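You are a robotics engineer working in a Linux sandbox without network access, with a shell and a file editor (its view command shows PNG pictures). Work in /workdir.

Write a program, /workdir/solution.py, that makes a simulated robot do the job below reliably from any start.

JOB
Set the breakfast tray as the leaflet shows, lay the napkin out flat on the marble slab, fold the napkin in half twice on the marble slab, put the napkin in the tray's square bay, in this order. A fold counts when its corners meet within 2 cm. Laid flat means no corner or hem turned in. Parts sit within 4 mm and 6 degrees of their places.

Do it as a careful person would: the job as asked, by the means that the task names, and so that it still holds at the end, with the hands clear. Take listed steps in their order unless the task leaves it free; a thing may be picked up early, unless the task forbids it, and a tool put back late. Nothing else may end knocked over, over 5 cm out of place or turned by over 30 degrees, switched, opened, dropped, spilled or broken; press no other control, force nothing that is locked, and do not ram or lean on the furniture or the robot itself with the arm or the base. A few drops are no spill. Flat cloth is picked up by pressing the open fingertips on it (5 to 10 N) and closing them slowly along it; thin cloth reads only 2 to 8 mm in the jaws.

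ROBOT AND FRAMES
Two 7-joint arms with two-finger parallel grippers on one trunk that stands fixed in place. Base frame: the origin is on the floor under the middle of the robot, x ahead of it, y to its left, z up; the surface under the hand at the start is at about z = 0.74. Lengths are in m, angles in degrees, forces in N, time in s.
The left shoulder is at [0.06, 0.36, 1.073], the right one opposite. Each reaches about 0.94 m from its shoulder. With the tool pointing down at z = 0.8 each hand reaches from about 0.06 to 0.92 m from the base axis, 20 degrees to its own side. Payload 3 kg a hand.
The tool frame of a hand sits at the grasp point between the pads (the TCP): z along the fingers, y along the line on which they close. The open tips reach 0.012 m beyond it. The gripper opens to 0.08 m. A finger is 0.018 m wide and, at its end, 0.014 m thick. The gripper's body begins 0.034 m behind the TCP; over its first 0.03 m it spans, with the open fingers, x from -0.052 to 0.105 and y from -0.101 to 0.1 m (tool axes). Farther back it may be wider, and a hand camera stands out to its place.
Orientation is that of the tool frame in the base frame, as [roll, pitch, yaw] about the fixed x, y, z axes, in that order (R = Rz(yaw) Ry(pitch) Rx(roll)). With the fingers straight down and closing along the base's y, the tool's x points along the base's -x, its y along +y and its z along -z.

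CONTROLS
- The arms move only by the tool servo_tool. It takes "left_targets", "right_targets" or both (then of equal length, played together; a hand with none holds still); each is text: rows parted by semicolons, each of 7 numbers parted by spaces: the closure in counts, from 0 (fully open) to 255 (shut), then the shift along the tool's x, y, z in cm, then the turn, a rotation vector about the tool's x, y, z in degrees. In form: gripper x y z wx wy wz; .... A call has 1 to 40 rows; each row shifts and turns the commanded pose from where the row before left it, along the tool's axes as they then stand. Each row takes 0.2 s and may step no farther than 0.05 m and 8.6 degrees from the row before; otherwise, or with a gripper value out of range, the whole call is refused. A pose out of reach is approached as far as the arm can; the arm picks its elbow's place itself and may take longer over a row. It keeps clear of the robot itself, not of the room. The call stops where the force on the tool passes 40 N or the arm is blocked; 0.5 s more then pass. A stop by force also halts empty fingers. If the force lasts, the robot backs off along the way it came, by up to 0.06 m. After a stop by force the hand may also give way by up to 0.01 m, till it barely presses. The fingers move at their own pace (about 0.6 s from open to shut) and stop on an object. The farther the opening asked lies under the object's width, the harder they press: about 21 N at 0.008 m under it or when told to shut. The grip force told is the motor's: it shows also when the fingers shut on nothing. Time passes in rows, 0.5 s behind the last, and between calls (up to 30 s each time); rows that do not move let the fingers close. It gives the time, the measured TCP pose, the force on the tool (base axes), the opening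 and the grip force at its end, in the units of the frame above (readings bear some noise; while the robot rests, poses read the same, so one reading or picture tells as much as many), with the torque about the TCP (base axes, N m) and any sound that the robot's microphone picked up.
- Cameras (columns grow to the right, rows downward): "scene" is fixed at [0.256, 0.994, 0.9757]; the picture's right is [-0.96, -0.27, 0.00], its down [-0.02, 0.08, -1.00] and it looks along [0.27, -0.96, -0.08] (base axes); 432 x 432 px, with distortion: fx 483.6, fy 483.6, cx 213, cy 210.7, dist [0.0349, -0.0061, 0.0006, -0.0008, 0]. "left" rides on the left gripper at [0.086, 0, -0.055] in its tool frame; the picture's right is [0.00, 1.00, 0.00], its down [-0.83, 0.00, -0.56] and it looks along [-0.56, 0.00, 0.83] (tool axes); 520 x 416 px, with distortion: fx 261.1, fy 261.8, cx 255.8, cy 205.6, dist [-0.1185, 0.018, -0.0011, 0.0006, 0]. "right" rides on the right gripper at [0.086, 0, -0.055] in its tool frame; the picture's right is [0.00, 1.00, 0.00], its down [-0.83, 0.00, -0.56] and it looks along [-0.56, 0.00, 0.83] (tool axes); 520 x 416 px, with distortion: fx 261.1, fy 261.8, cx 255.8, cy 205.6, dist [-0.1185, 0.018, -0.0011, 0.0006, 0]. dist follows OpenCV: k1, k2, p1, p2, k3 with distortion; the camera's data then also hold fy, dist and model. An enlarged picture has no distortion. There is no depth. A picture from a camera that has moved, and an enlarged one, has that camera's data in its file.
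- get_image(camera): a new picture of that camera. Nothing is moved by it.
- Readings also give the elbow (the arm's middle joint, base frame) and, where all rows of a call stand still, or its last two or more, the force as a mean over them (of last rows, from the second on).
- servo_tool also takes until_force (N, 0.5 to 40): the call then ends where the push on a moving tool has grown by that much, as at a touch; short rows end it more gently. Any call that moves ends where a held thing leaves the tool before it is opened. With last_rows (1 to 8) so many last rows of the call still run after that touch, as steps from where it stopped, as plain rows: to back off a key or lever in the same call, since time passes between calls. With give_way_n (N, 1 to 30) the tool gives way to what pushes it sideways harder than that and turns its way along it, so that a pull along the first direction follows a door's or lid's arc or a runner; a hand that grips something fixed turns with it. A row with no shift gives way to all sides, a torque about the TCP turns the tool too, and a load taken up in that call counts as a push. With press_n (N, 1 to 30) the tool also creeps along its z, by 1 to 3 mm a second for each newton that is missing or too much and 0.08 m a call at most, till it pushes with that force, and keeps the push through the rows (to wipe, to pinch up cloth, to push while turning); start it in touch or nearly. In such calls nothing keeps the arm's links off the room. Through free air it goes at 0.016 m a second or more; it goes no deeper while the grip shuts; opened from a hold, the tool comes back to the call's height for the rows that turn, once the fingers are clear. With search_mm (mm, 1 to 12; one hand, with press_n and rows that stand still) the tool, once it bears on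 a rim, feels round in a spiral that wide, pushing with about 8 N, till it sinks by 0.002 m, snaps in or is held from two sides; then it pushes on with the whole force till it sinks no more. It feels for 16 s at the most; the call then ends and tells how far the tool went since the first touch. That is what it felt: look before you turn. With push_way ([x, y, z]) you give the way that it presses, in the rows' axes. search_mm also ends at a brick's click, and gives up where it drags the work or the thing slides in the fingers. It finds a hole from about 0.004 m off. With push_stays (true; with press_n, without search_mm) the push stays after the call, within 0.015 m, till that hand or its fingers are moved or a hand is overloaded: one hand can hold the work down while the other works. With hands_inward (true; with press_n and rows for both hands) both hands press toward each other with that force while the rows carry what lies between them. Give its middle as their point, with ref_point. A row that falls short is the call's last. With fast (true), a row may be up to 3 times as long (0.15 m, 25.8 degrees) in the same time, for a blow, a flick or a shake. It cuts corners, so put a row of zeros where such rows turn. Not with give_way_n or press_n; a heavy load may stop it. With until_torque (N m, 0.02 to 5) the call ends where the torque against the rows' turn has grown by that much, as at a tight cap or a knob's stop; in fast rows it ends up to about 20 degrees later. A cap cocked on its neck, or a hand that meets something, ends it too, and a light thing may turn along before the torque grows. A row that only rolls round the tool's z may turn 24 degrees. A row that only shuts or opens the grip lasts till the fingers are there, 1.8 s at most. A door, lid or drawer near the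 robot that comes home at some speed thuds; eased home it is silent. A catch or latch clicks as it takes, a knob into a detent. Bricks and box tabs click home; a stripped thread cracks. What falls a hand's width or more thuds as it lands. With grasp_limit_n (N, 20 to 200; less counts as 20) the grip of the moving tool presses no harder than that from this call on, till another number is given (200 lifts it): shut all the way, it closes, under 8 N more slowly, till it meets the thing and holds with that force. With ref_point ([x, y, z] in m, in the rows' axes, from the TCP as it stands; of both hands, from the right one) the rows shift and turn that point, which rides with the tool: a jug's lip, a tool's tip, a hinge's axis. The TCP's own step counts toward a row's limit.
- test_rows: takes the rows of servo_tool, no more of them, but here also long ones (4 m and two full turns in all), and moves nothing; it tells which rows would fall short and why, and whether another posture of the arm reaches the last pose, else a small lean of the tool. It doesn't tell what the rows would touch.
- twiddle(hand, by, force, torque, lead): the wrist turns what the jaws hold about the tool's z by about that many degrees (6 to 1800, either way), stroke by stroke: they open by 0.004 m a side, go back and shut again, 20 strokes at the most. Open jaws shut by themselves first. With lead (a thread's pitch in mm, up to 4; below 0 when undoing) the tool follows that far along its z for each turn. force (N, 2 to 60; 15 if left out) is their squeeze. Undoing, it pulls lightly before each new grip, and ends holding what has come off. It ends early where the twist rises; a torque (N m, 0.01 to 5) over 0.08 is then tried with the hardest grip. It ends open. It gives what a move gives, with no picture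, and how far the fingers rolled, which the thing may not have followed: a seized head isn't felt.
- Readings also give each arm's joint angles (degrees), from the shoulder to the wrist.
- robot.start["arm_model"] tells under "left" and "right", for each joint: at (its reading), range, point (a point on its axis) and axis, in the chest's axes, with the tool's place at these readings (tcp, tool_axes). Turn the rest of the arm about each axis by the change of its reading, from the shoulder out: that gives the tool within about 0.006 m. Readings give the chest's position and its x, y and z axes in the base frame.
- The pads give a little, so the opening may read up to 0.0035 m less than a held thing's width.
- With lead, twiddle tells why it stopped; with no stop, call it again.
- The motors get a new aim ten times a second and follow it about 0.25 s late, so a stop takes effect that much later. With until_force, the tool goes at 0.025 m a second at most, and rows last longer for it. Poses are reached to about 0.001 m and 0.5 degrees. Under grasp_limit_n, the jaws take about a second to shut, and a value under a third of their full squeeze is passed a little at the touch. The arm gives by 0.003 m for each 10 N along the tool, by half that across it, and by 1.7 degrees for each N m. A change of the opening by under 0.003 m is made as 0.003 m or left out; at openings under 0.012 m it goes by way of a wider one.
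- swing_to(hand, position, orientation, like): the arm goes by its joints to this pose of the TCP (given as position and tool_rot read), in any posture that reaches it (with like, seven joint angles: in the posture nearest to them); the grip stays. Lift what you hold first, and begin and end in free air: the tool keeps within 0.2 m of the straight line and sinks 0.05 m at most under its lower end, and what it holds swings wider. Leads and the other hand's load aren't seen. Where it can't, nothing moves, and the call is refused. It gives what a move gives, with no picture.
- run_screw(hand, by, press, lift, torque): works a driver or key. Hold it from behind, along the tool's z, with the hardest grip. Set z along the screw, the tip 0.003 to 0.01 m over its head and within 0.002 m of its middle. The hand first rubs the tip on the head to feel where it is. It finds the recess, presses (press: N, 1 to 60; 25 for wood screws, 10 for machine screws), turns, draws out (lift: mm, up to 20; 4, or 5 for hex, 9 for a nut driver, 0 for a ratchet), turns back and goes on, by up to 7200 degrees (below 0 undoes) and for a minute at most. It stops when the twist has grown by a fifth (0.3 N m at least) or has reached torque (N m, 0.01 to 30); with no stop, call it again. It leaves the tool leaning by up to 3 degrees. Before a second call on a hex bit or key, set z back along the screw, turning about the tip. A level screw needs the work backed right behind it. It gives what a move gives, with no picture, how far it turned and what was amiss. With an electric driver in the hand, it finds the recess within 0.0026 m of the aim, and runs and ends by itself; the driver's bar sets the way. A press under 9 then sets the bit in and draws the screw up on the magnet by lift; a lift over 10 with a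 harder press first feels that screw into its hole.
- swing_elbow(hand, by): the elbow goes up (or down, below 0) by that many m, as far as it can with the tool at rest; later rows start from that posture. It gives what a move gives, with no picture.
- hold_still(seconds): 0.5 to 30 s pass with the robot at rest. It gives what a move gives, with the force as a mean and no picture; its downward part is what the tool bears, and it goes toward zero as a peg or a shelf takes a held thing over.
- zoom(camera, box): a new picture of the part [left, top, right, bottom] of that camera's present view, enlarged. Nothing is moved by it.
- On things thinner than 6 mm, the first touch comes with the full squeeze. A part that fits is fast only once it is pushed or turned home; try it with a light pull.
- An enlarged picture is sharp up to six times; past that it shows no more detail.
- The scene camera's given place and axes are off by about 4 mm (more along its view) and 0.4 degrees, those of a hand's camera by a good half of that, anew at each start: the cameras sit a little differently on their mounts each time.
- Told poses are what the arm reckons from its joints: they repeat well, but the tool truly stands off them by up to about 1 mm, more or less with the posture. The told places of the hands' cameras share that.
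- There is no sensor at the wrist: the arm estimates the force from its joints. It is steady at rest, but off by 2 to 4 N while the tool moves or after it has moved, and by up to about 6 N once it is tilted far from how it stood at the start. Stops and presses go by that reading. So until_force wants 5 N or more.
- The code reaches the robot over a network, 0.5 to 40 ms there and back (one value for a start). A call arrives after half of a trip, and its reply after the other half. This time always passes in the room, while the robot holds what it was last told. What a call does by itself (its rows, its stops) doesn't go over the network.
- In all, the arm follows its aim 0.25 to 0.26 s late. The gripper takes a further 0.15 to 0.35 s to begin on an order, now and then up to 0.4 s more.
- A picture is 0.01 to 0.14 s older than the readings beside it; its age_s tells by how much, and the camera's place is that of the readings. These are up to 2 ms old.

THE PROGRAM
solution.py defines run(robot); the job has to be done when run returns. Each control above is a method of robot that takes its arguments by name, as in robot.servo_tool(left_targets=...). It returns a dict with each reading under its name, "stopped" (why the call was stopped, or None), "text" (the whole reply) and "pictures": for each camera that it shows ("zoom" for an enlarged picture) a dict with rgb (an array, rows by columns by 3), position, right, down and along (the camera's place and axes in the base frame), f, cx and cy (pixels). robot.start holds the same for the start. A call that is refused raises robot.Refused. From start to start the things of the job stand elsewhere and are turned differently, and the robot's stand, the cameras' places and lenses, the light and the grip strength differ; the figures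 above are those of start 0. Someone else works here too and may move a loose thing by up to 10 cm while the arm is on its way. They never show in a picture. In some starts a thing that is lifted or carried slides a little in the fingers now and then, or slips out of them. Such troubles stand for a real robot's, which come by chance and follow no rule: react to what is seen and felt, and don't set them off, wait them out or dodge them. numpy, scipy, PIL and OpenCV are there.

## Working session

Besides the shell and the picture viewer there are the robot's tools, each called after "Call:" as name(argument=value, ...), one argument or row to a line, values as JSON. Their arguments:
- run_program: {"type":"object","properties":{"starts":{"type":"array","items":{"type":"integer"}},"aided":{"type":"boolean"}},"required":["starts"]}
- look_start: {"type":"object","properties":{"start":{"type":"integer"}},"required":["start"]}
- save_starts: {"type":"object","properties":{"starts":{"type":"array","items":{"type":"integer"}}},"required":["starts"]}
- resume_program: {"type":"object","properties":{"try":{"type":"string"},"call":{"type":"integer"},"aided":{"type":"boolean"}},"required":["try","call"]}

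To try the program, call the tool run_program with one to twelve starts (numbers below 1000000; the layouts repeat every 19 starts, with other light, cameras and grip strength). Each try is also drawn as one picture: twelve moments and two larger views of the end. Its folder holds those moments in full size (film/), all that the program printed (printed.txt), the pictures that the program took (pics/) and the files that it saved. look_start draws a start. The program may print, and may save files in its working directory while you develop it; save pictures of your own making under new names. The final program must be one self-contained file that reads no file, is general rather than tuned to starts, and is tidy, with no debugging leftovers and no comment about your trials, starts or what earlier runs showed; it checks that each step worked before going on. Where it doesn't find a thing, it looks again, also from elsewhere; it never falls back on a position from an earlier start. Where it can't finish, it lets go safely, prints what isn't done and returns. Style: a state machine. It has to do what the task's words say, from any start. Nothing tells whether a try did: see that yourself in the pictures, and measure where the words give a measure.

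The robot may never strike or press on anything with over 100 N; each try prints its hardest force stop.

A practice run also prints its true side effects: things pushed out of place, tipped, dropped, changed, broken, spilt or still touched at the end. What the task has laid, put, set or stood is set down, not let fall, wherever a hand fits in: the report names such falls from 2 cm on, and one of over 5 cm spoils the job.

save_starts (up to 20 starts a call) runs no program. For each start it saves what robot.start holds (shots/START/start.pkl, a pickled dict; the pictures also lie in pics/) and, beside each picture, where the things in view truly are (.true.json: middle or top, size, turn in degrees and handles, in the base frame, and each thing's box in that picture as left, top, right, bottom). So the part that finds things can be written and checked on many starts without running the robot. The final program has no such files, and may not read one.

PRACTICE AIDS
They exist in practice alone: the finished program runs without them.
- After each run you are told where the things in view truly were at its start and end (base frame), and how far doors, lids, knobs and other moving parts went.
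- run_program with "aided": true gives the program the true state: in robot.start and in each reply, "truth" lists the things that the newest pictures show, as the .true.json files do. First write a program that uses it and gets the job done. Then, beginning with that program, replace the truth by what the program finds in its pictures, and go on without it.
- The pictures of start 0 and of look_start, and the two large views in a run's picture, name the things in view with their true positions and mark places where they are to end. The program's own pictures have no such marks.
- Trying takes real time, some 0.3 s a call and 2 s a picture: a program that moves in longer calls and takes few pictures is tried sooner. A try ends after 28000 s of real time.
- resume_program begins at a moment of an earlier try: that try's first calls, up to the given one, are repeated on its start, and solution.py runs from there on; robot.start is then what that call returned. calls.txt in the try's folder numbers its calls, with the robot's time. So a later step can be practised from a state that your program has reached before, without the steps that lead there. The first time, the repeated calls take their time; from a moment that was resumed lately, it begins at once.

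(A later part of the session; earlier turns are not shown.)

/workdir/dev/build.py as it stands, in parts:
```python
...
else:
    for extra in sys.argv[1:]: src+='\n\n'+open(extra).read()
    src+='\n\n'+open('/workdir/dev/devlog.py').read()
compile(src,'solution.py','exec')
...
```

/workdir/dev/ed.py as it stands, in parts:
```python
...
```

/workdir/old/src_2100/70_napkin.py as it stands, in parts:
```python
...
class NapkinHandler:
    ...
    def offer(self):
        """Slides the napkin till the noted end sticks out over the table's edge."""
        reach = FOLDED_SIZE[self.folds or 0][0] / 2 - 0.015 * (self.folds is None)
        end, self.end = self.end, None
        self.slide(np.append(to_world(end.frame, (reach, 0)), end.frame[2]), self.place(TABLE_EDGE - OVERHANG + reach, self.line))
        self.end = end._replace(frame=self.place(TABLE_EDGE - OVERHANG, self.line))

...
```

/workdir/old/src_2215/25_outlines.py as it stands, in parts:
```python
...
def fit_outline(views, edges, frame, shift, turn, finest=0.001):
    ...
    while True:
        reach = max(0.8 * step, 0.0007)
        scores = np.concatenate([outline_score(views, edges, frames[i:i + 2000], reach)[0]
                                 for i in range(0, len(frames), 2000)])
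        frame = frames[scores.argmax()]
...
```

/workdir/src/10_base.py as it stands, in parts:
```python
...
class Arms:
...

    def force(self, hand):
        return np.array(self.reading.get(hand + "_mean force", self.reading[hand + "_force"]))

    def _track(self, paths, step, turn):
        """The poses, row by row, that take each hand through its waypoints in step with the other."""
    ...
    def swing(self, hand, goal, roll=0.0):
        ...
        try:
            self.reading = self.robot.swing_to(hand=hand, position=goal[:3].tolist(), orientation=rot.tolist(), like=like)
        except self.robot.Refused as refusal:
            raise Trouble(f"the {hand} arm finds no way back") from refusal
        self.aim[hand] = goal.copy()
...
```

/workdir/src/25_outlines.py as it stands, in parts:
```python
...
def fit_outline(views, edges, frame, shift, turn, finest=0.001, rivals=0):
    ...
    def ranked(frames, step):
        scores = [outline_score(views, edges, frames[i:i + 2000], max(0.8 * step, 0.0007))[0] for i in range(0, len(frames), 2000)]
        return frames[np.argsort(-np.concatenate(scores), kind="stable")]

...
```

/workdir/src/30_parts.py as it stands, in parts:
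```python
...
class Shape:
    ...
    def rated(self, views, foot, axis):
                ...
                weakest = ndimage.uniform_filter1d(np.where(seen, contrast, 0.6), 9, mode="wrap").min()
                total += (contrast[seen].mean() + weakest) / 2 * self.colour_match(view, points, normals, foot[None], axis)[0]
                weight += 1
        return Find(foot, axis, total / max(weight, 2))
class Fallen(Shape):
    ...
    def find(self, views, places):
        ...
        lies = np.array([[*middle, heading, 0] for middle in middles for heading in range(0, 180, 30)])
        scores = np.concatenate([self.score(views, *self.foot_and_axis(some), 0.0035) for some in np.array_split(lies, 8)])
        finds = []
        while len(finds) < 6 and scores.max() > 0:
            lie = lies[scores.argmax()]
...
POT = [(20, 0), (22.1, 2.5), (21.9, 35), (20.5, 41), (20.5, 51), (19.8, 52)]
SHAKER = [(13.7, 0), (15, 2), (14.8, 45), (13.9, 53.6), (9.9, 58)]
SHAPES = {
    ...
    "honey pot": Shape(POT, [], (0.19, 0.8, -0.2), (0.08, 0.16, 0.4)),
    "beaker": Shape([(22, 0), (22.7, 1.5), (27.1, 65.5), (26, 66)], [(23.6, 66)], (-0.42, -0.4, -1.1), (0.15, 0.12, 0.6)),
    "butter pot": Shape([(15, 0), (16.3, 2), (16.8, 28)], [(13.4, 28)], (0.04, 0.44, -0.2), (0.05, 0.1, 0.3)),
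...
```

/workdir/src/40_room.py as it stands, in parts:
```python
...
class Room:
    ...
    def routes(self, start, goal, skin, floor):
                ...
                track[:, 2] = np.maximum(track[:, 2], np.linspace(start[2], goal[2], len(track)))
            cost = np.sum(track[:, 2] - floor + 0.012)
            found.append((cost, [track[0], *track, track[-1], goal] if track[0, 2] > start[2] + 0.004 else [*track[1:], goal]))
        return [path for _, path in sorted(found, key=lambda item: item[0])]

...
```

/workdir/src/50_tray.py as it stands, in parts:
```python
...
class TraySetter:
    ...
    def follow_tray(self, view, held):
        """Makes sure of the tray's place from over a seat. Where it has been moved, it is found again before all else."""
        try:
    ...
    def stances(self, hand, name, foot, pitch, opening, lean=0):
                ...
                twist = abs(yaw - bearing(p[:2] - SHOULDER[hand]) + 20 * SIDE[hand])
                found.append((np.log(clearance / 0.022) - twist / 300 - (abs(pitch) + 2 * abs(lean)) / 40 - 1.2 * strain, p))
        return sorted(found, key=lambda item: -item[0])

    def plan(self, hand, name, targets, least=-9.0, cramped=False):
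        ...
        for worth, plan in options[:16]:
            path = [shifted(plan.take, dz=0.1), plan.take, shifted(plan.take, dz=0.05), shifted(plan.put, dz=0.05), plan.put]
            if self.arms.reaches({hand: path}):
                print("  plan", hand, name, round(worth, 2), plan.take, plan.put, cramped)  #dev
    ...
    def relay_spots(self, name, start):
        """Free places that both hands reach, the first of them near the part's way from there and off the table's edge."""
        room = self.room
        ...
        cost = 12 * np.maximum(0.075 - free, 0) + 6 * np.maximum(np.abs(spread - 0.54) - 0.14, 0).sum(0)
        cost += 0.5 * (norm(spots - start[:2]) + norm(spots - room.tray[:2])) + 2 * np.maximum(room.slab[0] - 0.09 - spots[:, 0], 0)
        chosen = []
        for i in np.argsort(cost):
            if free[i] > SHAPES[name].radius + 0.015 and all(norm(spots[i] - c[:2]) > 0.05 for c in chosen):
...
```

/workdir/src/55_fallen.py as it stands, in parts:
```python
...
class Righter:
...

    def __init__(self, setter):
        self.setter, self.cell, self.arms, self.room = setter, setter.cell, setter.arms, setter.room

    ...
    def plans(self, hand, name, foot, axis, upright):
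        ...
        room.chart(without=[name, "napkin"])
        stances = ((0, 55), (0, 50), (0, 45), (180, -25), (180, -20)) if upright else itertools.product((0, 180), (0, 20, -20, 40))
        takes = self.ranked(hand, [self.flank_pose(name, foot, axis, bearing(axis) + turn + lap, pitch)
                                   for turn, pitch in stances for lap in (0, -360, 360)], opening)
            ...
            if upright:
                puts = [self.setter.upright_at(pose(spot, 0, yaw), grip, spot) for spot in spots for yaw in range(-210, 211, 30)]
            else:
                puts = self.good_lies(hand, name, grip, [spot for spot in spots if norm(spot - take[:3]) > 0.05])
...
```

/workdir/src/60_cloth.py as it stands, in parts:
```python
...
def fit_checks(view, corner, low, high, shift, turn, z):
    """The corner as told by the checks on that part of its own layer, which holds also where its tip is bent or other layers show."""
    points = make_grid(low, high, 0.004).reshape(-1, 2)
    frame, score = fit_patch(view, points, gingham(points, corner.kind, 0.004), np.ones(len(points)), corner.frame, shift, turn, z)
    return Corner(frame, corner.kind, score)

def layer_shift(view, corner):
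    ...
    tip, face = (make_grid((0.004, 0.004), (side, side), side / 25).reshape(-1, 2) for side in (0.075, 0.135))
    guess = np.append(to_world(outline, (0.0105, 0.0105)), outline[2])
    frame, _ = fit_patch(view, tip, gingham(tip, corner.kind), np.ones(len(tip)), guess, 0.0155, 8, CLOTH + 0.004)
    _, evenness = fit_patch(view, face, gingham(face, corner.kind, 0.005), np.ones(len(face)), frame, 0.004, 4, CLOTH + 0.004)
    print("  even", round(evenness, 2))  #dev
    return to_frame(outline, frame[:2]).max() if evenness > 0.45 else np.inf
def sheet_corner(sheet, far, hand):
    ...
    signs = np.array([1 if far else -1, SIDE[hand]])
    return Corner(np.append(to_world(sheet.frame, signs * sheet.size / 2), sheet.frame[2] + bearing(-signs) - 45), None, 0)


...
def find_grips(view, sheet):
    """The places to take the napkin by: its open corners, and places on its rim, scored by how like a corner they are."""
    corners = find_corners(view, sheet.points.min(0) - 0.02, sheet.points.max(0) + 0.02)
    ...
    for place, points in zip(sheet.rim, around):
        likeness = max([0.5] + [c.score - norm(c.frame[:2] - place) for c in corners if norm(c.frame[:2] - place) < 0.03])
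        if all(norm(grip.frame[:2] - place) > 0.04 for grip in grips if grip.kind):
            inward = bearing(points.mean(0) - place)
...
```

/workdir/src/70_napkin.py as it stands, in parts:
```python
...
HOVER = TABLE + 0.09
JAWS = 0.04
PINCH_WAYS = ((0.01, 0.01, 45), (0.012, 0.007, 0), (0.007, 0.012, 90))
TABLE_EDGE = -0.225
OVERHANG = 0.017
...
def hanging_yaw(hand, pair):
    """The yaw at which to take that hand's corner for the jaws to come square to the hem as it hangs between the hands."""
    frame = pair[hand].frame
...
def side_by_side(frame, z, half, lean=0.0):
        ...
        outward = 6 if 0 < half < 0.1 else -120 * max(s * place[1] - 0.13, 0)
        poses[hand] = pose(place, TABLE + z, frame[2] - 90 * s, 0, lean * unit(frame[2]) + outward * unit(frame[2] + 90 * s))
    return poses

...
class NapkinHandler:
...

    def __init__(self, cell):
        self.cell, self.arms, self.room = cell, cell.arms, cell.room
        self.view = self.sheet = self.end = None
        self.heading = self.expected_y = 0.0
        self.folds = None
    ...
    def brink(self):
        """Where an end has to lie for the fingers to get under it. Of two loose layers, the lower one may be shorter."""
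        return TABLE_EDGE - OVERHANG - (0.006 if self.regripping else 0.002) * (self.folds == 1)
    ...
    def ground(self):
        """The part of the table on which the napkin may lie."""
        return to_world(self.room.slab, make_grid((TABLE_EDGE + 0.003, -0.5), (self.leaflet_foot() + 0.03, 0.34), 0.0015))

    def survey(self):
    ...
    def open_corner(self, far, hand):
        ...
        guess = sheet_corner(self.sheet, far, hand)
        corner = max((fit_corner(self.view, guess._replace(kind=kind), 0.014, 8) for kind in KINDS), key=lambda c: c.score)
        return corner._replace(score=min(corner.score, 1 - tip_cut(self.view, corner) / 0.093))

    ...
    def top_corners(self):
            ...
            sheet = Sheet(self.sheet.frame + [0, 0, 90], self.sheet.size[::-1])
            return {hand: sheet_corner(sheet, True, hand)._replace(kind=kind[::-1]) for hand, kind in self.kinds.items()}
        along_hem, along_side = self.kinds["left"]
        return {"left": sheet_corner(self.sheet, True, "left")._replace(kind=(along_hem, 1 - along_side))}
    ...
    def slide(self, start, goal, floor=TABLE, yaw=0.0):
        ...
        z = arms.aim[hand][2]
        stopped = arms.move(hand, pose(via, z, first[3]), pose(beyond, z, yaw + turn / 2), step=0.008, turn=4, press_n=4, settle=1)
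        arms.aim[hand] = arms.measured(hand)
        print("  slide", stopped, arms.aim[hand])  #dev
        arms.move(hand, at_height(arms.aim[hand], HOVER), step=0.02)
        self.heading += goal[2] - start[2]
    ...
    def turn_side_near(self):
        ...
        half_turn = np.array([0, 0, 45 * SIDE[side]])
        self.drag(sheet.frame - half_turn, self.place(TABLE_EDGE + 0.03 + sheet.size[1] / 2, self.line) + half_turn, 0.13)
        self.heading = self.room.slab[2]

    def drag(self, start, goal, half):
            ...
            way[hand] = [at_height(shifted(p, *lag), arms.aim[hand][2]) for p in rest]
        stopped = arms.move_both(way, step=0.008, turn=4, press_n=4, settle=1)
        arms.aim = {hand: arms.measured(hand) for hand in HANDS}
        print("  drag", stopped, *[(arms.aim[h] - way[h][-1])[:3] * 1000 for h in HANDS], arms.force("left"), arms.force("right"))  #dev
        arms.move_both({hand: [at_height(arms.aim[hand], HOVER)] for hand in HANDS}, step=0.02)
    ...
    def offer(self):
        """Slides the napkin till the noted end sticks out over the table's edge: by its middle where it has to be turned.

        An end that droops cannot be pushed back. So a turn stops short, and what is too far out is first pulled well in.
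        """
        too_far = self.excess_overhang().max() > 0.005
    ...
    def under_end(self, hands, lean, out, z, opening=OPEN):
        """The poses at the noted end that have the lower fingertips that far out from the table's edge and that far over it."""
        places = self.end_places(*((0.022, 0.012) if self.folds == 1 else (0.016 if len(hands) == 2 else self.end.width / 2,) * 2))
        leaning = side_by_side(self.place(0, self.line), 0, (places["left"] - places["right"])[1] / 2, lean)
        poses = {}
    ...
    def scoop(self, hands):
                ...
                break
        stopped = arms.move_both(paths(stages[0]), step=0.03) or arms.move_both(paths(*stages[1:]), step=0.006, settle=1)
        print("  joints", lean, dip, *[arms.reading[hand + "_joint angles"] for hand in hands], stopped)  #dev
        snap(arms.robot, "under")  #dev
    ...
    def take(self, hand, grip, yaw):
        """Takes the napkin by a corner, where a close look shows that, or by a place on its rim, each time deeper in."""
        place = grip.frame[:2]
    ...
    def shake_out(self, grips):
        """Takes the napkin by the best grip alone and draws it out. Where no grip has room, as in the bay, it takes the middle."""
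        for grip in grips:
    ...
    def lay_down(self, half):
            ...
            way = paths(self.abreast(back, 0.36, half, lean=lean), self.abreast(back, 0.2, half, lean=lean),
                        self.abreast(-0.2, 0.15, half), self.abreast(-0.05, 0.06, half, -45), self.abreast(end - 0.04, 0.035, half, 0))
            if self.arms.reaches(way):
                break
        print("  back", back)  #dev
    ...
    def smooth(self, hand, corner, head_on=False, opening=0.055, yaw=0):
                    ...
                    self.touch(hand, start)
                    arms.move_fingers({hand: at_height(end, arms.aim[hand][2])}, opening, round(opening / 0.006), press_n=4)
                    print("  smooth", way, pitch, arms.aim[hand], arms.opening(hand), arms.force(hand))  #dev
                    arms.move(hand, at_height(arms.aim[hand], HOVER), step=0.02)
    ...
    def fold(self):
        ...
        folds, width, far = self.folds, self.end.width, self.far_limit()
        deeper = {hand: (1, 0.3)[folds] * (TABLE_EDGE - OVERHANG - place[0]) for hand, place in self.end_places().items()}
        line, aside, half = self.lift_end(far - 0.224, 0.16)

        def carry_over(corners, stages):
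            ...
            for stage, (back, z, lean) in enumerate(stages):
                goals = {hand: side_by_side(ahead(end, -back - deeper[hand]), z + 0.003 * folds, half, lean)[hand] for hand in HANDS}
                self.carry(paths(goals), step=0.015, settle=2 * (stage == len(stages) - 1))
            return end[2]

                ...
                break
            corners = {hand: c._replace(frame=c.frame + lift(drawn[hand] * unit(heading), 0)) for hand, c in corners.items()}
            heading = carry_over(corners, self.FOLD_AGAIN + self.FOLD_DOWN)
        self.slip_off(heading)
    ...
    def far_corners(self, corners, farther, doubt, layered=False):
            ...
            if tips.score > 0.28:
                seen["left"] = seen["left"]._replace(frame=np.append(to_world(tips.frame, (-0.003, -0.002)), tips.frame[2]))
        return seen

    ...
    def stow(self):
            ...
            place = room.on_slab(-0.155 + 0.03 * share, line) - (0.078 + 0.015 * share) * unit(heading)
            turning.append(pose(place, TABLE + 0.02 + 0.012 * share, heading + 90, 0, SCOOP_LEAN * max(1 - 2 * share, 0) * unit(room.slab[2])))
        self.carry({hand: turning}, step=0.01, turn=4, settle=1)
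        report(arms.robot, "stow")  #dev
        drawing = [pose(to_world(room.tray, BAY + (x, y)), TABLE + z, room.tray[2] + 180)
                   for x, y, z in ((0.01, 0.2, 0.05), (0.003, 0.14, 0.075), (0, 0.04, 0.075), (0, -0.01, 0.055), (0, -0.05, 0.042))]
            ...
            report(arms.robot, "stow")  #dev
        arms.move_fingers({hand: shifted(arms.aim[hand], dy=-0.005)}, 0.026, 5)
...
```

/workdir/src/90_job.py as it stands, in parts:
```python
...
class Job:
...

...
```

```bash
cd /workdir; cp -r src /tmp/src_before_tidy; cat > /tmp/tidy.py <<'EOF'
import sys; sys.path.insert(0,'/workdir/dev')
from ed import *
sub('10_base.py','''            self.reading = self.robot.swing_to(hand=hand, position=goal[:3].tolist(), orientation=rot.tolist(), like=like)
''','''            self.reading = self.robot.swing_to(hand=hand, position=goal[:3].tolist(), orientation=rot.tolist(),
                                               like=like)
''')
sub('25_outlines.py','''        scores = [outline_score(views, edges, frames[i:i + 2000], max(0.8 * step, 0.0007))[0] for i in range(0, len(frames), 2000)]
''','''        reach = max(0.8 * step, 0.0007)
        scores = [outline_score(views, edges, frames[i:i + 2000], reach)[0] for i in range(0, len(frames), 2000)]
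''')
sub('30_parts.py','''                total += (contrast[seen].mean() + weakest) / 2 * self.colour_match(view, points, normals, foot[None], axis)[0]
''','''                colour = self.colour_match(view, points, normals, foot[None], axis)[0]
                total += (contrast[seen].mean() + weakest) / 2 * colour
''')
sub('30_parts.py','''        scores = np.concatenate([self.score(views, *self.foot_and_axis(some), 0.0035) for some in np.array_split(lies, 8)])
''','''        scores = np.concatenate([self.score(views, *self.foot_and_axis(some), 0.0035)
                                 for some in np.array_split(lies, 8)])
''')
sub('30_parts.py','''SHAKER = [(13.7''','''BEAKER = [(22, 0), (22.7, 1.5), (27.1, 65.5), (26, 66)]
SHAKER = [(13.7''')
sub('30_parts.py','''Shape([(22, 0), (22.7, 1.5), (27.1, 65.5), (26, 66)], [(23.6''','''Shape(BEAKER, [(23.6''')
sub('40_room.py','''            cost = np.sum(track[:, 2] - floor + 0.012)
            found.append((cost, [track[0], *track, track[-1], goal] if track[0, 2] > start[2] + 0.004 else [*track[1:], goal]))
''','''            path = [track[0], *track, track[-1], goal] if track[0, 2] > start[2] + 0.004 else [*track[1:], goal]
            found.append((np.sum(track[:, 2] - floor + 0.012), path))
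''')
sub('50_tray.py','''"""Makes sure of the tray's place from over a seat. Where it has been moved, it is found again before all else."""''','''"""Makes sure of the tray's place from over a seat. Where it has been moved, it is first found again."""''')
sub('50_tray.py','''                found.append((np.log(clearance / 0.022) - twist / 300 - (abs(pitch) + 2 * abs(lean)) / 40 - 1.2 * strain, p))
''','''                worth = np.log(clearance / 0.022) - twist / 300 - (abs(pitch) + 2 * abs(lean)) / 40 - 1.2 * strain
                found.append((worth, p))
''')
sub('50_tray.py','''            path = [shifted(plan.take, dz=0.1), plan.take, shifted(plan.take, dz=0.05), shifted(plan.put, dz=0.05), plan.put]
''','''            take, put = plan.take, plan.put
            path = [shifted(take, dz=0.1), take, shifted(take, dz=0.05), shifted(put, dz=0.05), put]
''')
sub('50_tray.py','''"""Free places that both hands reach, the first of them near the part's way from there and off the table's edge."""''','''"""Free places that both hands reach; first those near the part's way from there and off the table's edge."""''')
sub('50_tray.py','''        cost += 0.5 * (norm(spots - start[:2]) + norm(spots - room.tray[:2])) + 2 * np.maximum(room.slab[0] - 0.09 - spots[:, 0], 0)
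''','''        cost += 0.5 * (norm(spots - start[:2]) + norm(spots - room.tray[:2]))
        cost += 2 * np.maximum(room.slab[0] - 0.09 - spots[:, 0], 0)
''')
sub('55_fallen.py','''        stances = ((0, 55), (0, 50), (0, 45), (180, -25), (180, -20)) if upright else itertools.product((0, 180), (0, 20, -20, 40))
''','''        stances = self.TO_STAND if upright else self.TO_LAY
''')
sub('55_fallen.py','''    def __init__(self, setter):
''','''    # The ways of taking a lying part: the hand's yaw from the part's heading, and its pitch.
    TO_STAND = ((0, 55), (0, 50), (0, 45), (180, -25), (180, -20))
    TO_LAY = tuple(itertools.product((0, 180), (0, 20, -20, 40)))

    def __init__(self, setter):
''')
sub('55_fallen.py','''for spot in spots for yaw in range(-210, 211, 30)]''','''
                        for spot in spots for yaw in range(-210, 211, 30)]''')
sub('55_fallen.py','''grip, spot) \n''','''grip, spot)\n''')
sub('60_cloth.py','''"""The corner as told by the checks on that part of its own layer, which holds also where its tip is bent or other layers show."""''','''"""The corner as told by the checks on that part of its layer, even where its tip is bent or other layers show."""''')
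sub('60_cloth.py','''    frame, score = fit_patch(view, points, gingham(points, corner.kind, 0.004), np.ones(len(points)), corner.frame, shift, turn, z)
''','''    dyes = gingham(points, corner.kind, 0.004)
    frame, score = fit_patch(view, points, dyes, np.ones(len(points)), corner.frame, shift, turn, z)
''')
sub('60_cloth.py','''    guess = np.append(to_world(outline, (0.0105, 0.0105)), outline[2])
    frame, _ = fit_patch(view, tip, gingham(tip, corner.kind), np.ones(len(tip)), guess, 0.0155, 8, CLOTH + 0.004)
    _, evenness = fit_patch(view, face, gingham(face, corner.kind, 0.005), np.ones(len(face)), frame, 0.004, 4, CLOTH + 0.004)
''','''    guess, z = np.append(to_world(outline, (0.0105, 0.0105)), outline[2]), CLOTH + 0.004
    frame, _ = fit_patch(view, tip, gingham(tip, corner.kind), np.ones(len(tip)), guess, 0.0155, 8, z)
    _, evenness = fit_patch(view, face, gingham(face, corner.kind, 0.005), np.ones(len(face)), frame, 0.004, 4, z)
''')
sub('60_cloth.py','''    return Corner(np.append(to_world(sheet.frame, signs * sheet.size / 2), sheet.frame[2] + bearing(-signs) - 45), None, 0)
''','''    tip = to_world(sheet.frame, signs * sheet.size / 2)
    return Corner(np.append(tip, sheet.frame[2] + bearing(-signs) - 45), None, 0)
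''')
sub('60_cloth.py','''"""The places to take the napkin by: its open corners, and places on its rim, scored by how like a corner they are."""''','''"""The places to take the napkin by: its open corners, and places on its rim, scored by their likeness to one."""''')
sub('60_cloth.py','''        likeness = max([0.5] + [c.score - norm(c.frame[:2] - place) for c in corners if norm(c.frame[:2] - place) < 0.03])
''','''        offs = [norm(corner.frame[:2] - place) for corner in corners]
        likeness = max([0.5] + [corner.score - off for corner, off in zip(corners, offs) if off < 0.03])
''')
N='70_napkin.py'
sub(N,'''"""The yaw at which to take that hand's corner for the jaws to come square to the hem as it hangs between the hands."""''','''"""The yaw at which to take that hand's corner, so that the jaws come square to the hem once it hangs."""''')
sub(N,'''        poses[hand] = pose(place, TABLE + z, frame[2] - 90 * s, 0, lean * unit(frame[2]) + outward * unit(frame[2] + 90 * s))
''','''        toward = lean * unit(frame[2]) + outward * unit(frame[2] + 90 * s)
        poses[hand] = pose(place, TABLE + z, frame[2] - 90 * s, 0, toward)
''')
sub(N,'''"""Where an end has to lie for the fingers to get under it. Of two loose layers, the lower one may be shorter."""''','''"""Where an end has to lie for the fingers to get under it. Of two loose layers, the lower may be shorter."""''')
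sub(N,'''        return to_world(self.room.slab, make_grid((TABLE_EDGE + 0.003, -0.5), (self.leaflet_foot() + 0.03, 0.34), 0.0015))
''','''        grid = make_grid((TABLE_EDGE + 0.003, -0.5), (self.leaflet_foot() + 0.03, 0.34), 0.0015)
        return to_world(self.room.slab, grid)
''')
sub(N,'''        corner = max((fit_corner(self.view, guess._replace(kind=kind), 0.014, 8) for kind in KINDS), key=lambda c: c.score)
''','''        fits = [fit_corner(self.view, guess._replace(kind=kind), 0.014, 8) for kind in KINDS]
        corner = max(fits, key=lambda fit: fit.score)
''')
sub(N,'''            return {hand: sheet_corner(sheet, True, hand)._replace(kind=kind[::-1]) for hand, kind in self.kinds.items()}
''','''            return {hand: sheet_corner(sheet, True, hand)._replace(kind=self.kinds[hand][::-1]) for hand in HANDS}
''')
sub(N,'''        stopped = arms.move(hand, pose(via, z, first[3]), pose(beyond, z, yaw + turn / 2), step=0.008, turn=4, press_n=4, settle=1)
        arms.aim[hand] = arms.measured(hand)
        print("  slide", stopped, arms.aim[hand])  #dev
''','''        arms.move(hand, pose(via, z, first[3]), pose(beyond, z, yaw + turn / 2), **SLIDING)
        arms.aim[hand] = arms.measured(hand)
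        print("  slide", arms.reading["stopped"], arms.aim[hand])  #dev
''')
sub(N,'''        stopped = arms.move_both(way, step=0.008, turn=4, press_n=4, settle=1)
''','''        arms.move_both(way, **SLIDING)
''')
sub(N,'''print("  drag", stopped,''','''print("  drag", arms.reading["stopped"],''')
sub(N,'''JAWS = 0.04
''','''JAWS = 0.04
SLIDING = {"step": 0.008, "turn": 4, "press_n": 4, "settle": 1}
''')
sub(N,'''        self.drag(sheet.frame - half_turn, self.place(TABLE_EDGE + 0.03 + sheet.size[1] / 2, self.line) + half_turn, 0.13)
''','''        goal = self.place(TABLE_EDGE + 0.03 + sheet.size[1] / 2, self.line)
        self.drag(sheet.frame - half_turn, goal + half_turn, 0.13)
''')
sub(N,'''        """Slides the napkin till the noted end sticks out over the table's edge: by its middle where it has to be turned.

        An end that droops cannot be pushed back. So a turn stops short, and what is too far out is first pulled well in.
''','''        """Slides the napkin till the noted end sticks out over the table's edge.

        Where it has to be turned, it is taken by its middle. An end that droops cannot be pushed back, so a turn
        stops short, and what is too far out is first pulled well in.
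''')
sub(N,'''        """The poses at the noted end that have the lower fingertips that far out from the table's edge and that far over it."""
        places = self.end_places(*((0.022, 0.012) if self.folds == 1 else (0.016 if len(hands) == 2 else self.end.width / 2,) * 2))
''','''        """The poses at the noted end with the lower fingertips that far out from the table's edge and over it."""
        inset = 0.016 if len(hands) == 2 else self.end.width / 2
        places = self.end_places(0.022, 0.012) if self.folds == 1 else self.end_places(inset, inset)
''')
sub(N,'''        stopped = arms.move_both(paths(stages[0]), step=0.03) or arms.move_both(paths(*stages[1:]), step=0.006, settle=1)
''','''        stopped = (arms.move_both(paths(stages[0]), step=0.03)
                   or arms.move_both(paths(*stages[1:]), step=0.006, settle=1))
''')
sub(N,'''"""Takes the napkin by a corner, where a close look shows that, or by a place on its rim, each time deeper in."""''','''"""Takes the napkin by a corner, as a close look shows it, or by a place on its rim, each time deeper in."""''')
sub(N,'''"""Takes the napkin by the best grip alone and draws it out. Where no grip has room, as in the bay, it takes the middle."""''','''"""Draws the napkin out by the best grip alone, or by its middle where no grip has room, as in the bay."""''')
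sub(N,'''                        self.abreast(-0.2, 0.15, half), self.abreast(-0.05, 0.06, half, -45), self.abreast(end - 0.04, 0.035, half, 0))
''','''                        self.abreast(-0.2, 0.15, half), self.abreast(-0.05, 0.06, half, -45),
                        self.abreast(end - 0.04, 0.035, half, 0))
''')
sub(N,'''                    arms.move_fingers({hand: at_height(end, arms.aim[hand][2])}, opening, round(opening / 0.006), press_n=4)
''','''                    end = at_height(end, arms.aim[hand][2])
                    arms.move_fingers({hand: end}, opening, round(opening / 0.006), press_n=4)
''')
sub(N,'''        deeper = {hand: (1, 0.3)[folds] * (TABLE_EDGE - OVERHANG - place[0]) for hand, place in self.end_places().items()}
''','''        deeper = {hand: (1, 0.3)[folds] * (TABLE_EDGE - OVERHANG - x) for hand, (x, _) in self.end_places().items()}
''')
sub(N,'''                goals = {hand: side_by_side(ahead(end, -back - deeper[hand]), z + 0.003 * folds, half, lean)[hand] for hand in HANDS}
''','''                goals = {hand: side_by_side(ahead(end, -back - deeper[hand]), z + 0.003 * folds, half, lean)[hand]
                         for hand in HANDS}
''')
sub(N,'''            corners = {hand: c._replace(frame=c.frame + lift(drawn[hand] * unit(heading), 0)) for hand, c in corners.items()}
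''','''            corners = {hand: corner._replace(frame=corner.frame + lift(drawn[hand] * unit(heading), 0))
                       for hand, corner in corners.items()}
''')
sub(N,'''                seen["left"] = seen["left"]._replace(frame=np.append(to_world(tips.frame, (-0.003, -0.002)), tips.frame[2]))
''','''                frame = np.append(to_world(tips.frame, (-0.003, -0.002)), tips.frame[2])
                seen["left"] = seen["left"]._replace(frame=frame)
''')
sub(N,'''            turning.append(pose(place, TABLE + 0.02 + 0.012 * share, heading + 90, 0, SCOOP_LEAN * max(1 - 2 * share, 0) * unit(room.slab[2])))
''','''            lean = SCOOP_LEAN * max(1 - 2 * share, 0) * unit(room.slab[2])
            turning.append(pose(place, TABLE + 0.02 + 0.012 * share, heading + 90, 0, lean))
''')
between(N,'''        drawing = [pose(to_world(room.tray''','''        arms.move_fingers({hand: shifted(arms.aim[hand], dy=-0.005)}''','''        for places in self.INTO_BAY:
            way = [pose(to_world(room.tray, BAY + (x, y)), TABLE + z, room.tray[2] + 180) for x, y, z in places]
            self.carry({hand: way}, step=0.015, settle=1)
            report(arms.robot, "stow")  #dev
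''')
sub(N,'''
    def __init__(self, cell):
        self.cell, self.arms, self.room = cell, cell.arms, cell.room
        self.view''','''    # The stages of the way into the bay, as places from its middle: up to the rim, over it, and down.
    INTO_BAY = (((0.01, 0.2, 0.05), (0.003, 0.14, 0.075)), ((0, 0.04, 0.075),), ((0, -0.01, 0.055), (0, -0.05, 0.042)))

    def __init__(self, cell):
        self.cell, self.arms, self.room = cell, cell.arms, cell.room
        self.view''')
J='90_job.py'
sub(J,'''            undone += ["lay the napkin flat and fold it once", "fold it a second time", "put it in the bay"][self.napkin.folds or 0:]
''','''            steps = ["lay the napkin flat and fold it once", "fold it a second time", "put it in the bay"]
            undone += steps[self.napkin.folds or 0:]
''')
sub(J,'''            if not (self.tries[State.SMOOTH] and napkin.lies_flat(FULLY_OUT if self.tries[State.SMOOTH] < 2 else WELL_OUT)):
''','''            smoothed = self.tries[State.SMOOTH]
            if not (smoothed and napkin.lies_flat(FULLY_OUT if smoothed < 2 else WELL_OUT)):
''')
sub(J,'''napkin.has_size(0) and self.tries[State.SMOOTH] < 3''','''napkin.has_size(0) and smoothed < 3''')
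EOF
python3 /tmp/tidy.py; for f in src/*.py; do awk -v f=$f 'length>120 && $0 !~ /#dev$/ {print f": "FNR": "$0}' $f; done; python3 dev/build.py final; python3 dev/lint.py; python3 -m pyflakes solution.py 2>&1 | head; python3 -m pycodestyle --max-line-length=120 solution.py 2>&1 | head; grep -n ' $' solution.py | head; grep -n '#' solution.py
```

```text
2712 lines
undefined set()
unused {'force', '__init__'}
attrs set()
python3.13: No module named pyflakes
python3.13: No module named pycodestyle
30:# ---------------------------------------------------------------- geometry
114:# ---------------------------------------------------------------- pictures
219:# ---------------------------------------------------------------- the arms
381:# ---------------------------------------------------------------- camera calibration
452:# ---------------------------------------------------------------- finding the slab, the tray and the leaflet
560:# ---------------------------------------------------------------- finding the round parts
778:# ---------------------------------------------------------------- the room and the way through it
987:# ---------------------------------------------------------------- setting the tray
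1019:    # looking
1151:    # planning
1209:    # handling
1391:# ---------------------------------------------------------------- standing up what has fallen over
1403:    # The ways of taking a lying part: the hand's yaw from the part's heading, and its pitch.
1525:# ---------------------------------------------------------------- finding the napkin
1701:# ---------------------------------------------------------------- handling the napkin
1765:    # The ways of getting under an end: the hands' lean, and how deep and how far out their lower fingers dip.
1768:    # The stages of a fold: how far the hands are short of the far end, how high, and how they lean.
1772:    # The stages of the way into the bay, as places from its middle: up to the rim, over it, and down.
1802:    # looking
1956:    # the fingers
2155:    # laying it flat
2335:    # folding
2391:    # putting it away
2434:# ---------------------------------------------------------------- the job
2474:        # For each state: its step, the state that follows a trouble, and how often it may be entered.
2527:    # the room
2571:    # the tray
2601:    # the napkin
```

```bash
cd /workdir; python3 - <<'EOF'
import sys; sys.path.insert(0,'/workdir/dev')
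from ed import *
sub('10_base.py','''    def force(self, hand):
        return np.array(self.reading.get(hand + "_mean force", self.reading[hand + "_force"]))

''','''    def force(self, hand): return np.array(self.reading.get(hand + "_mean force", self.reading[hand + "_force"]))  #dev
''')
EOF
python3 dev/build.py final; python3 dev/lint.py
python3 - <<'EOF'
import ast
src=open('/workdir/solution.py').read()
t=ast.parse(src)
for f in ast.walk(t):
    if isinstance(f,ast.FunctionDef):
        st={n.id for n in ast.walk(f) if isinstance(n,ast.Name) and isinstance(n.ctx,ast.Store)}|{a.arg for a in f.args.args}
        ld={n.id for n in ast.walk(f) if isinstance(n,ast.Name) and isinstance(n.ctx,ast.Load)}
        u=st-ld-{'_','self'}
        if u: print(f.name,f.lineno,u)
stored={n.attr for n in ast.walk(t) if isinstance(n,ast.Attribute) and isinstance(n.ctx,ast.Store)}
loaded={n.attr for n in ast.walk(t) if isinstance(n,ast.Attribute) and isinstance(n.ctx,ast.Load)}
print('write-only attrs',stored-loaded)
for c in t.body:
    if isinstance(c,ast.ClassDef):
        for n in c.body:
            if isinstance(n,ast.Assign):
                for x in ast.walk(n):
                    if isinstance(x,ast.Name) and isinstance(x.ctx,ast.Store) and x.id not in loaded: print('class const unused',c.name,x.id)
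EOF
grep -n 'print(' solution.py
```

```text
2709 lines
undefined set()
unused {'__init__'}
attrs set()
write-only attrs set()
class const unused Cell CRUISE
2505:                print(f"Trouble while {state.value}: {trouble}.")
2507:        print("The tray is set, and the napkin lies folded in its bay.")
2518:        print(f"Gave up {state.value}. Not done: {', '.join(undone) or 'the last check'}.")
```

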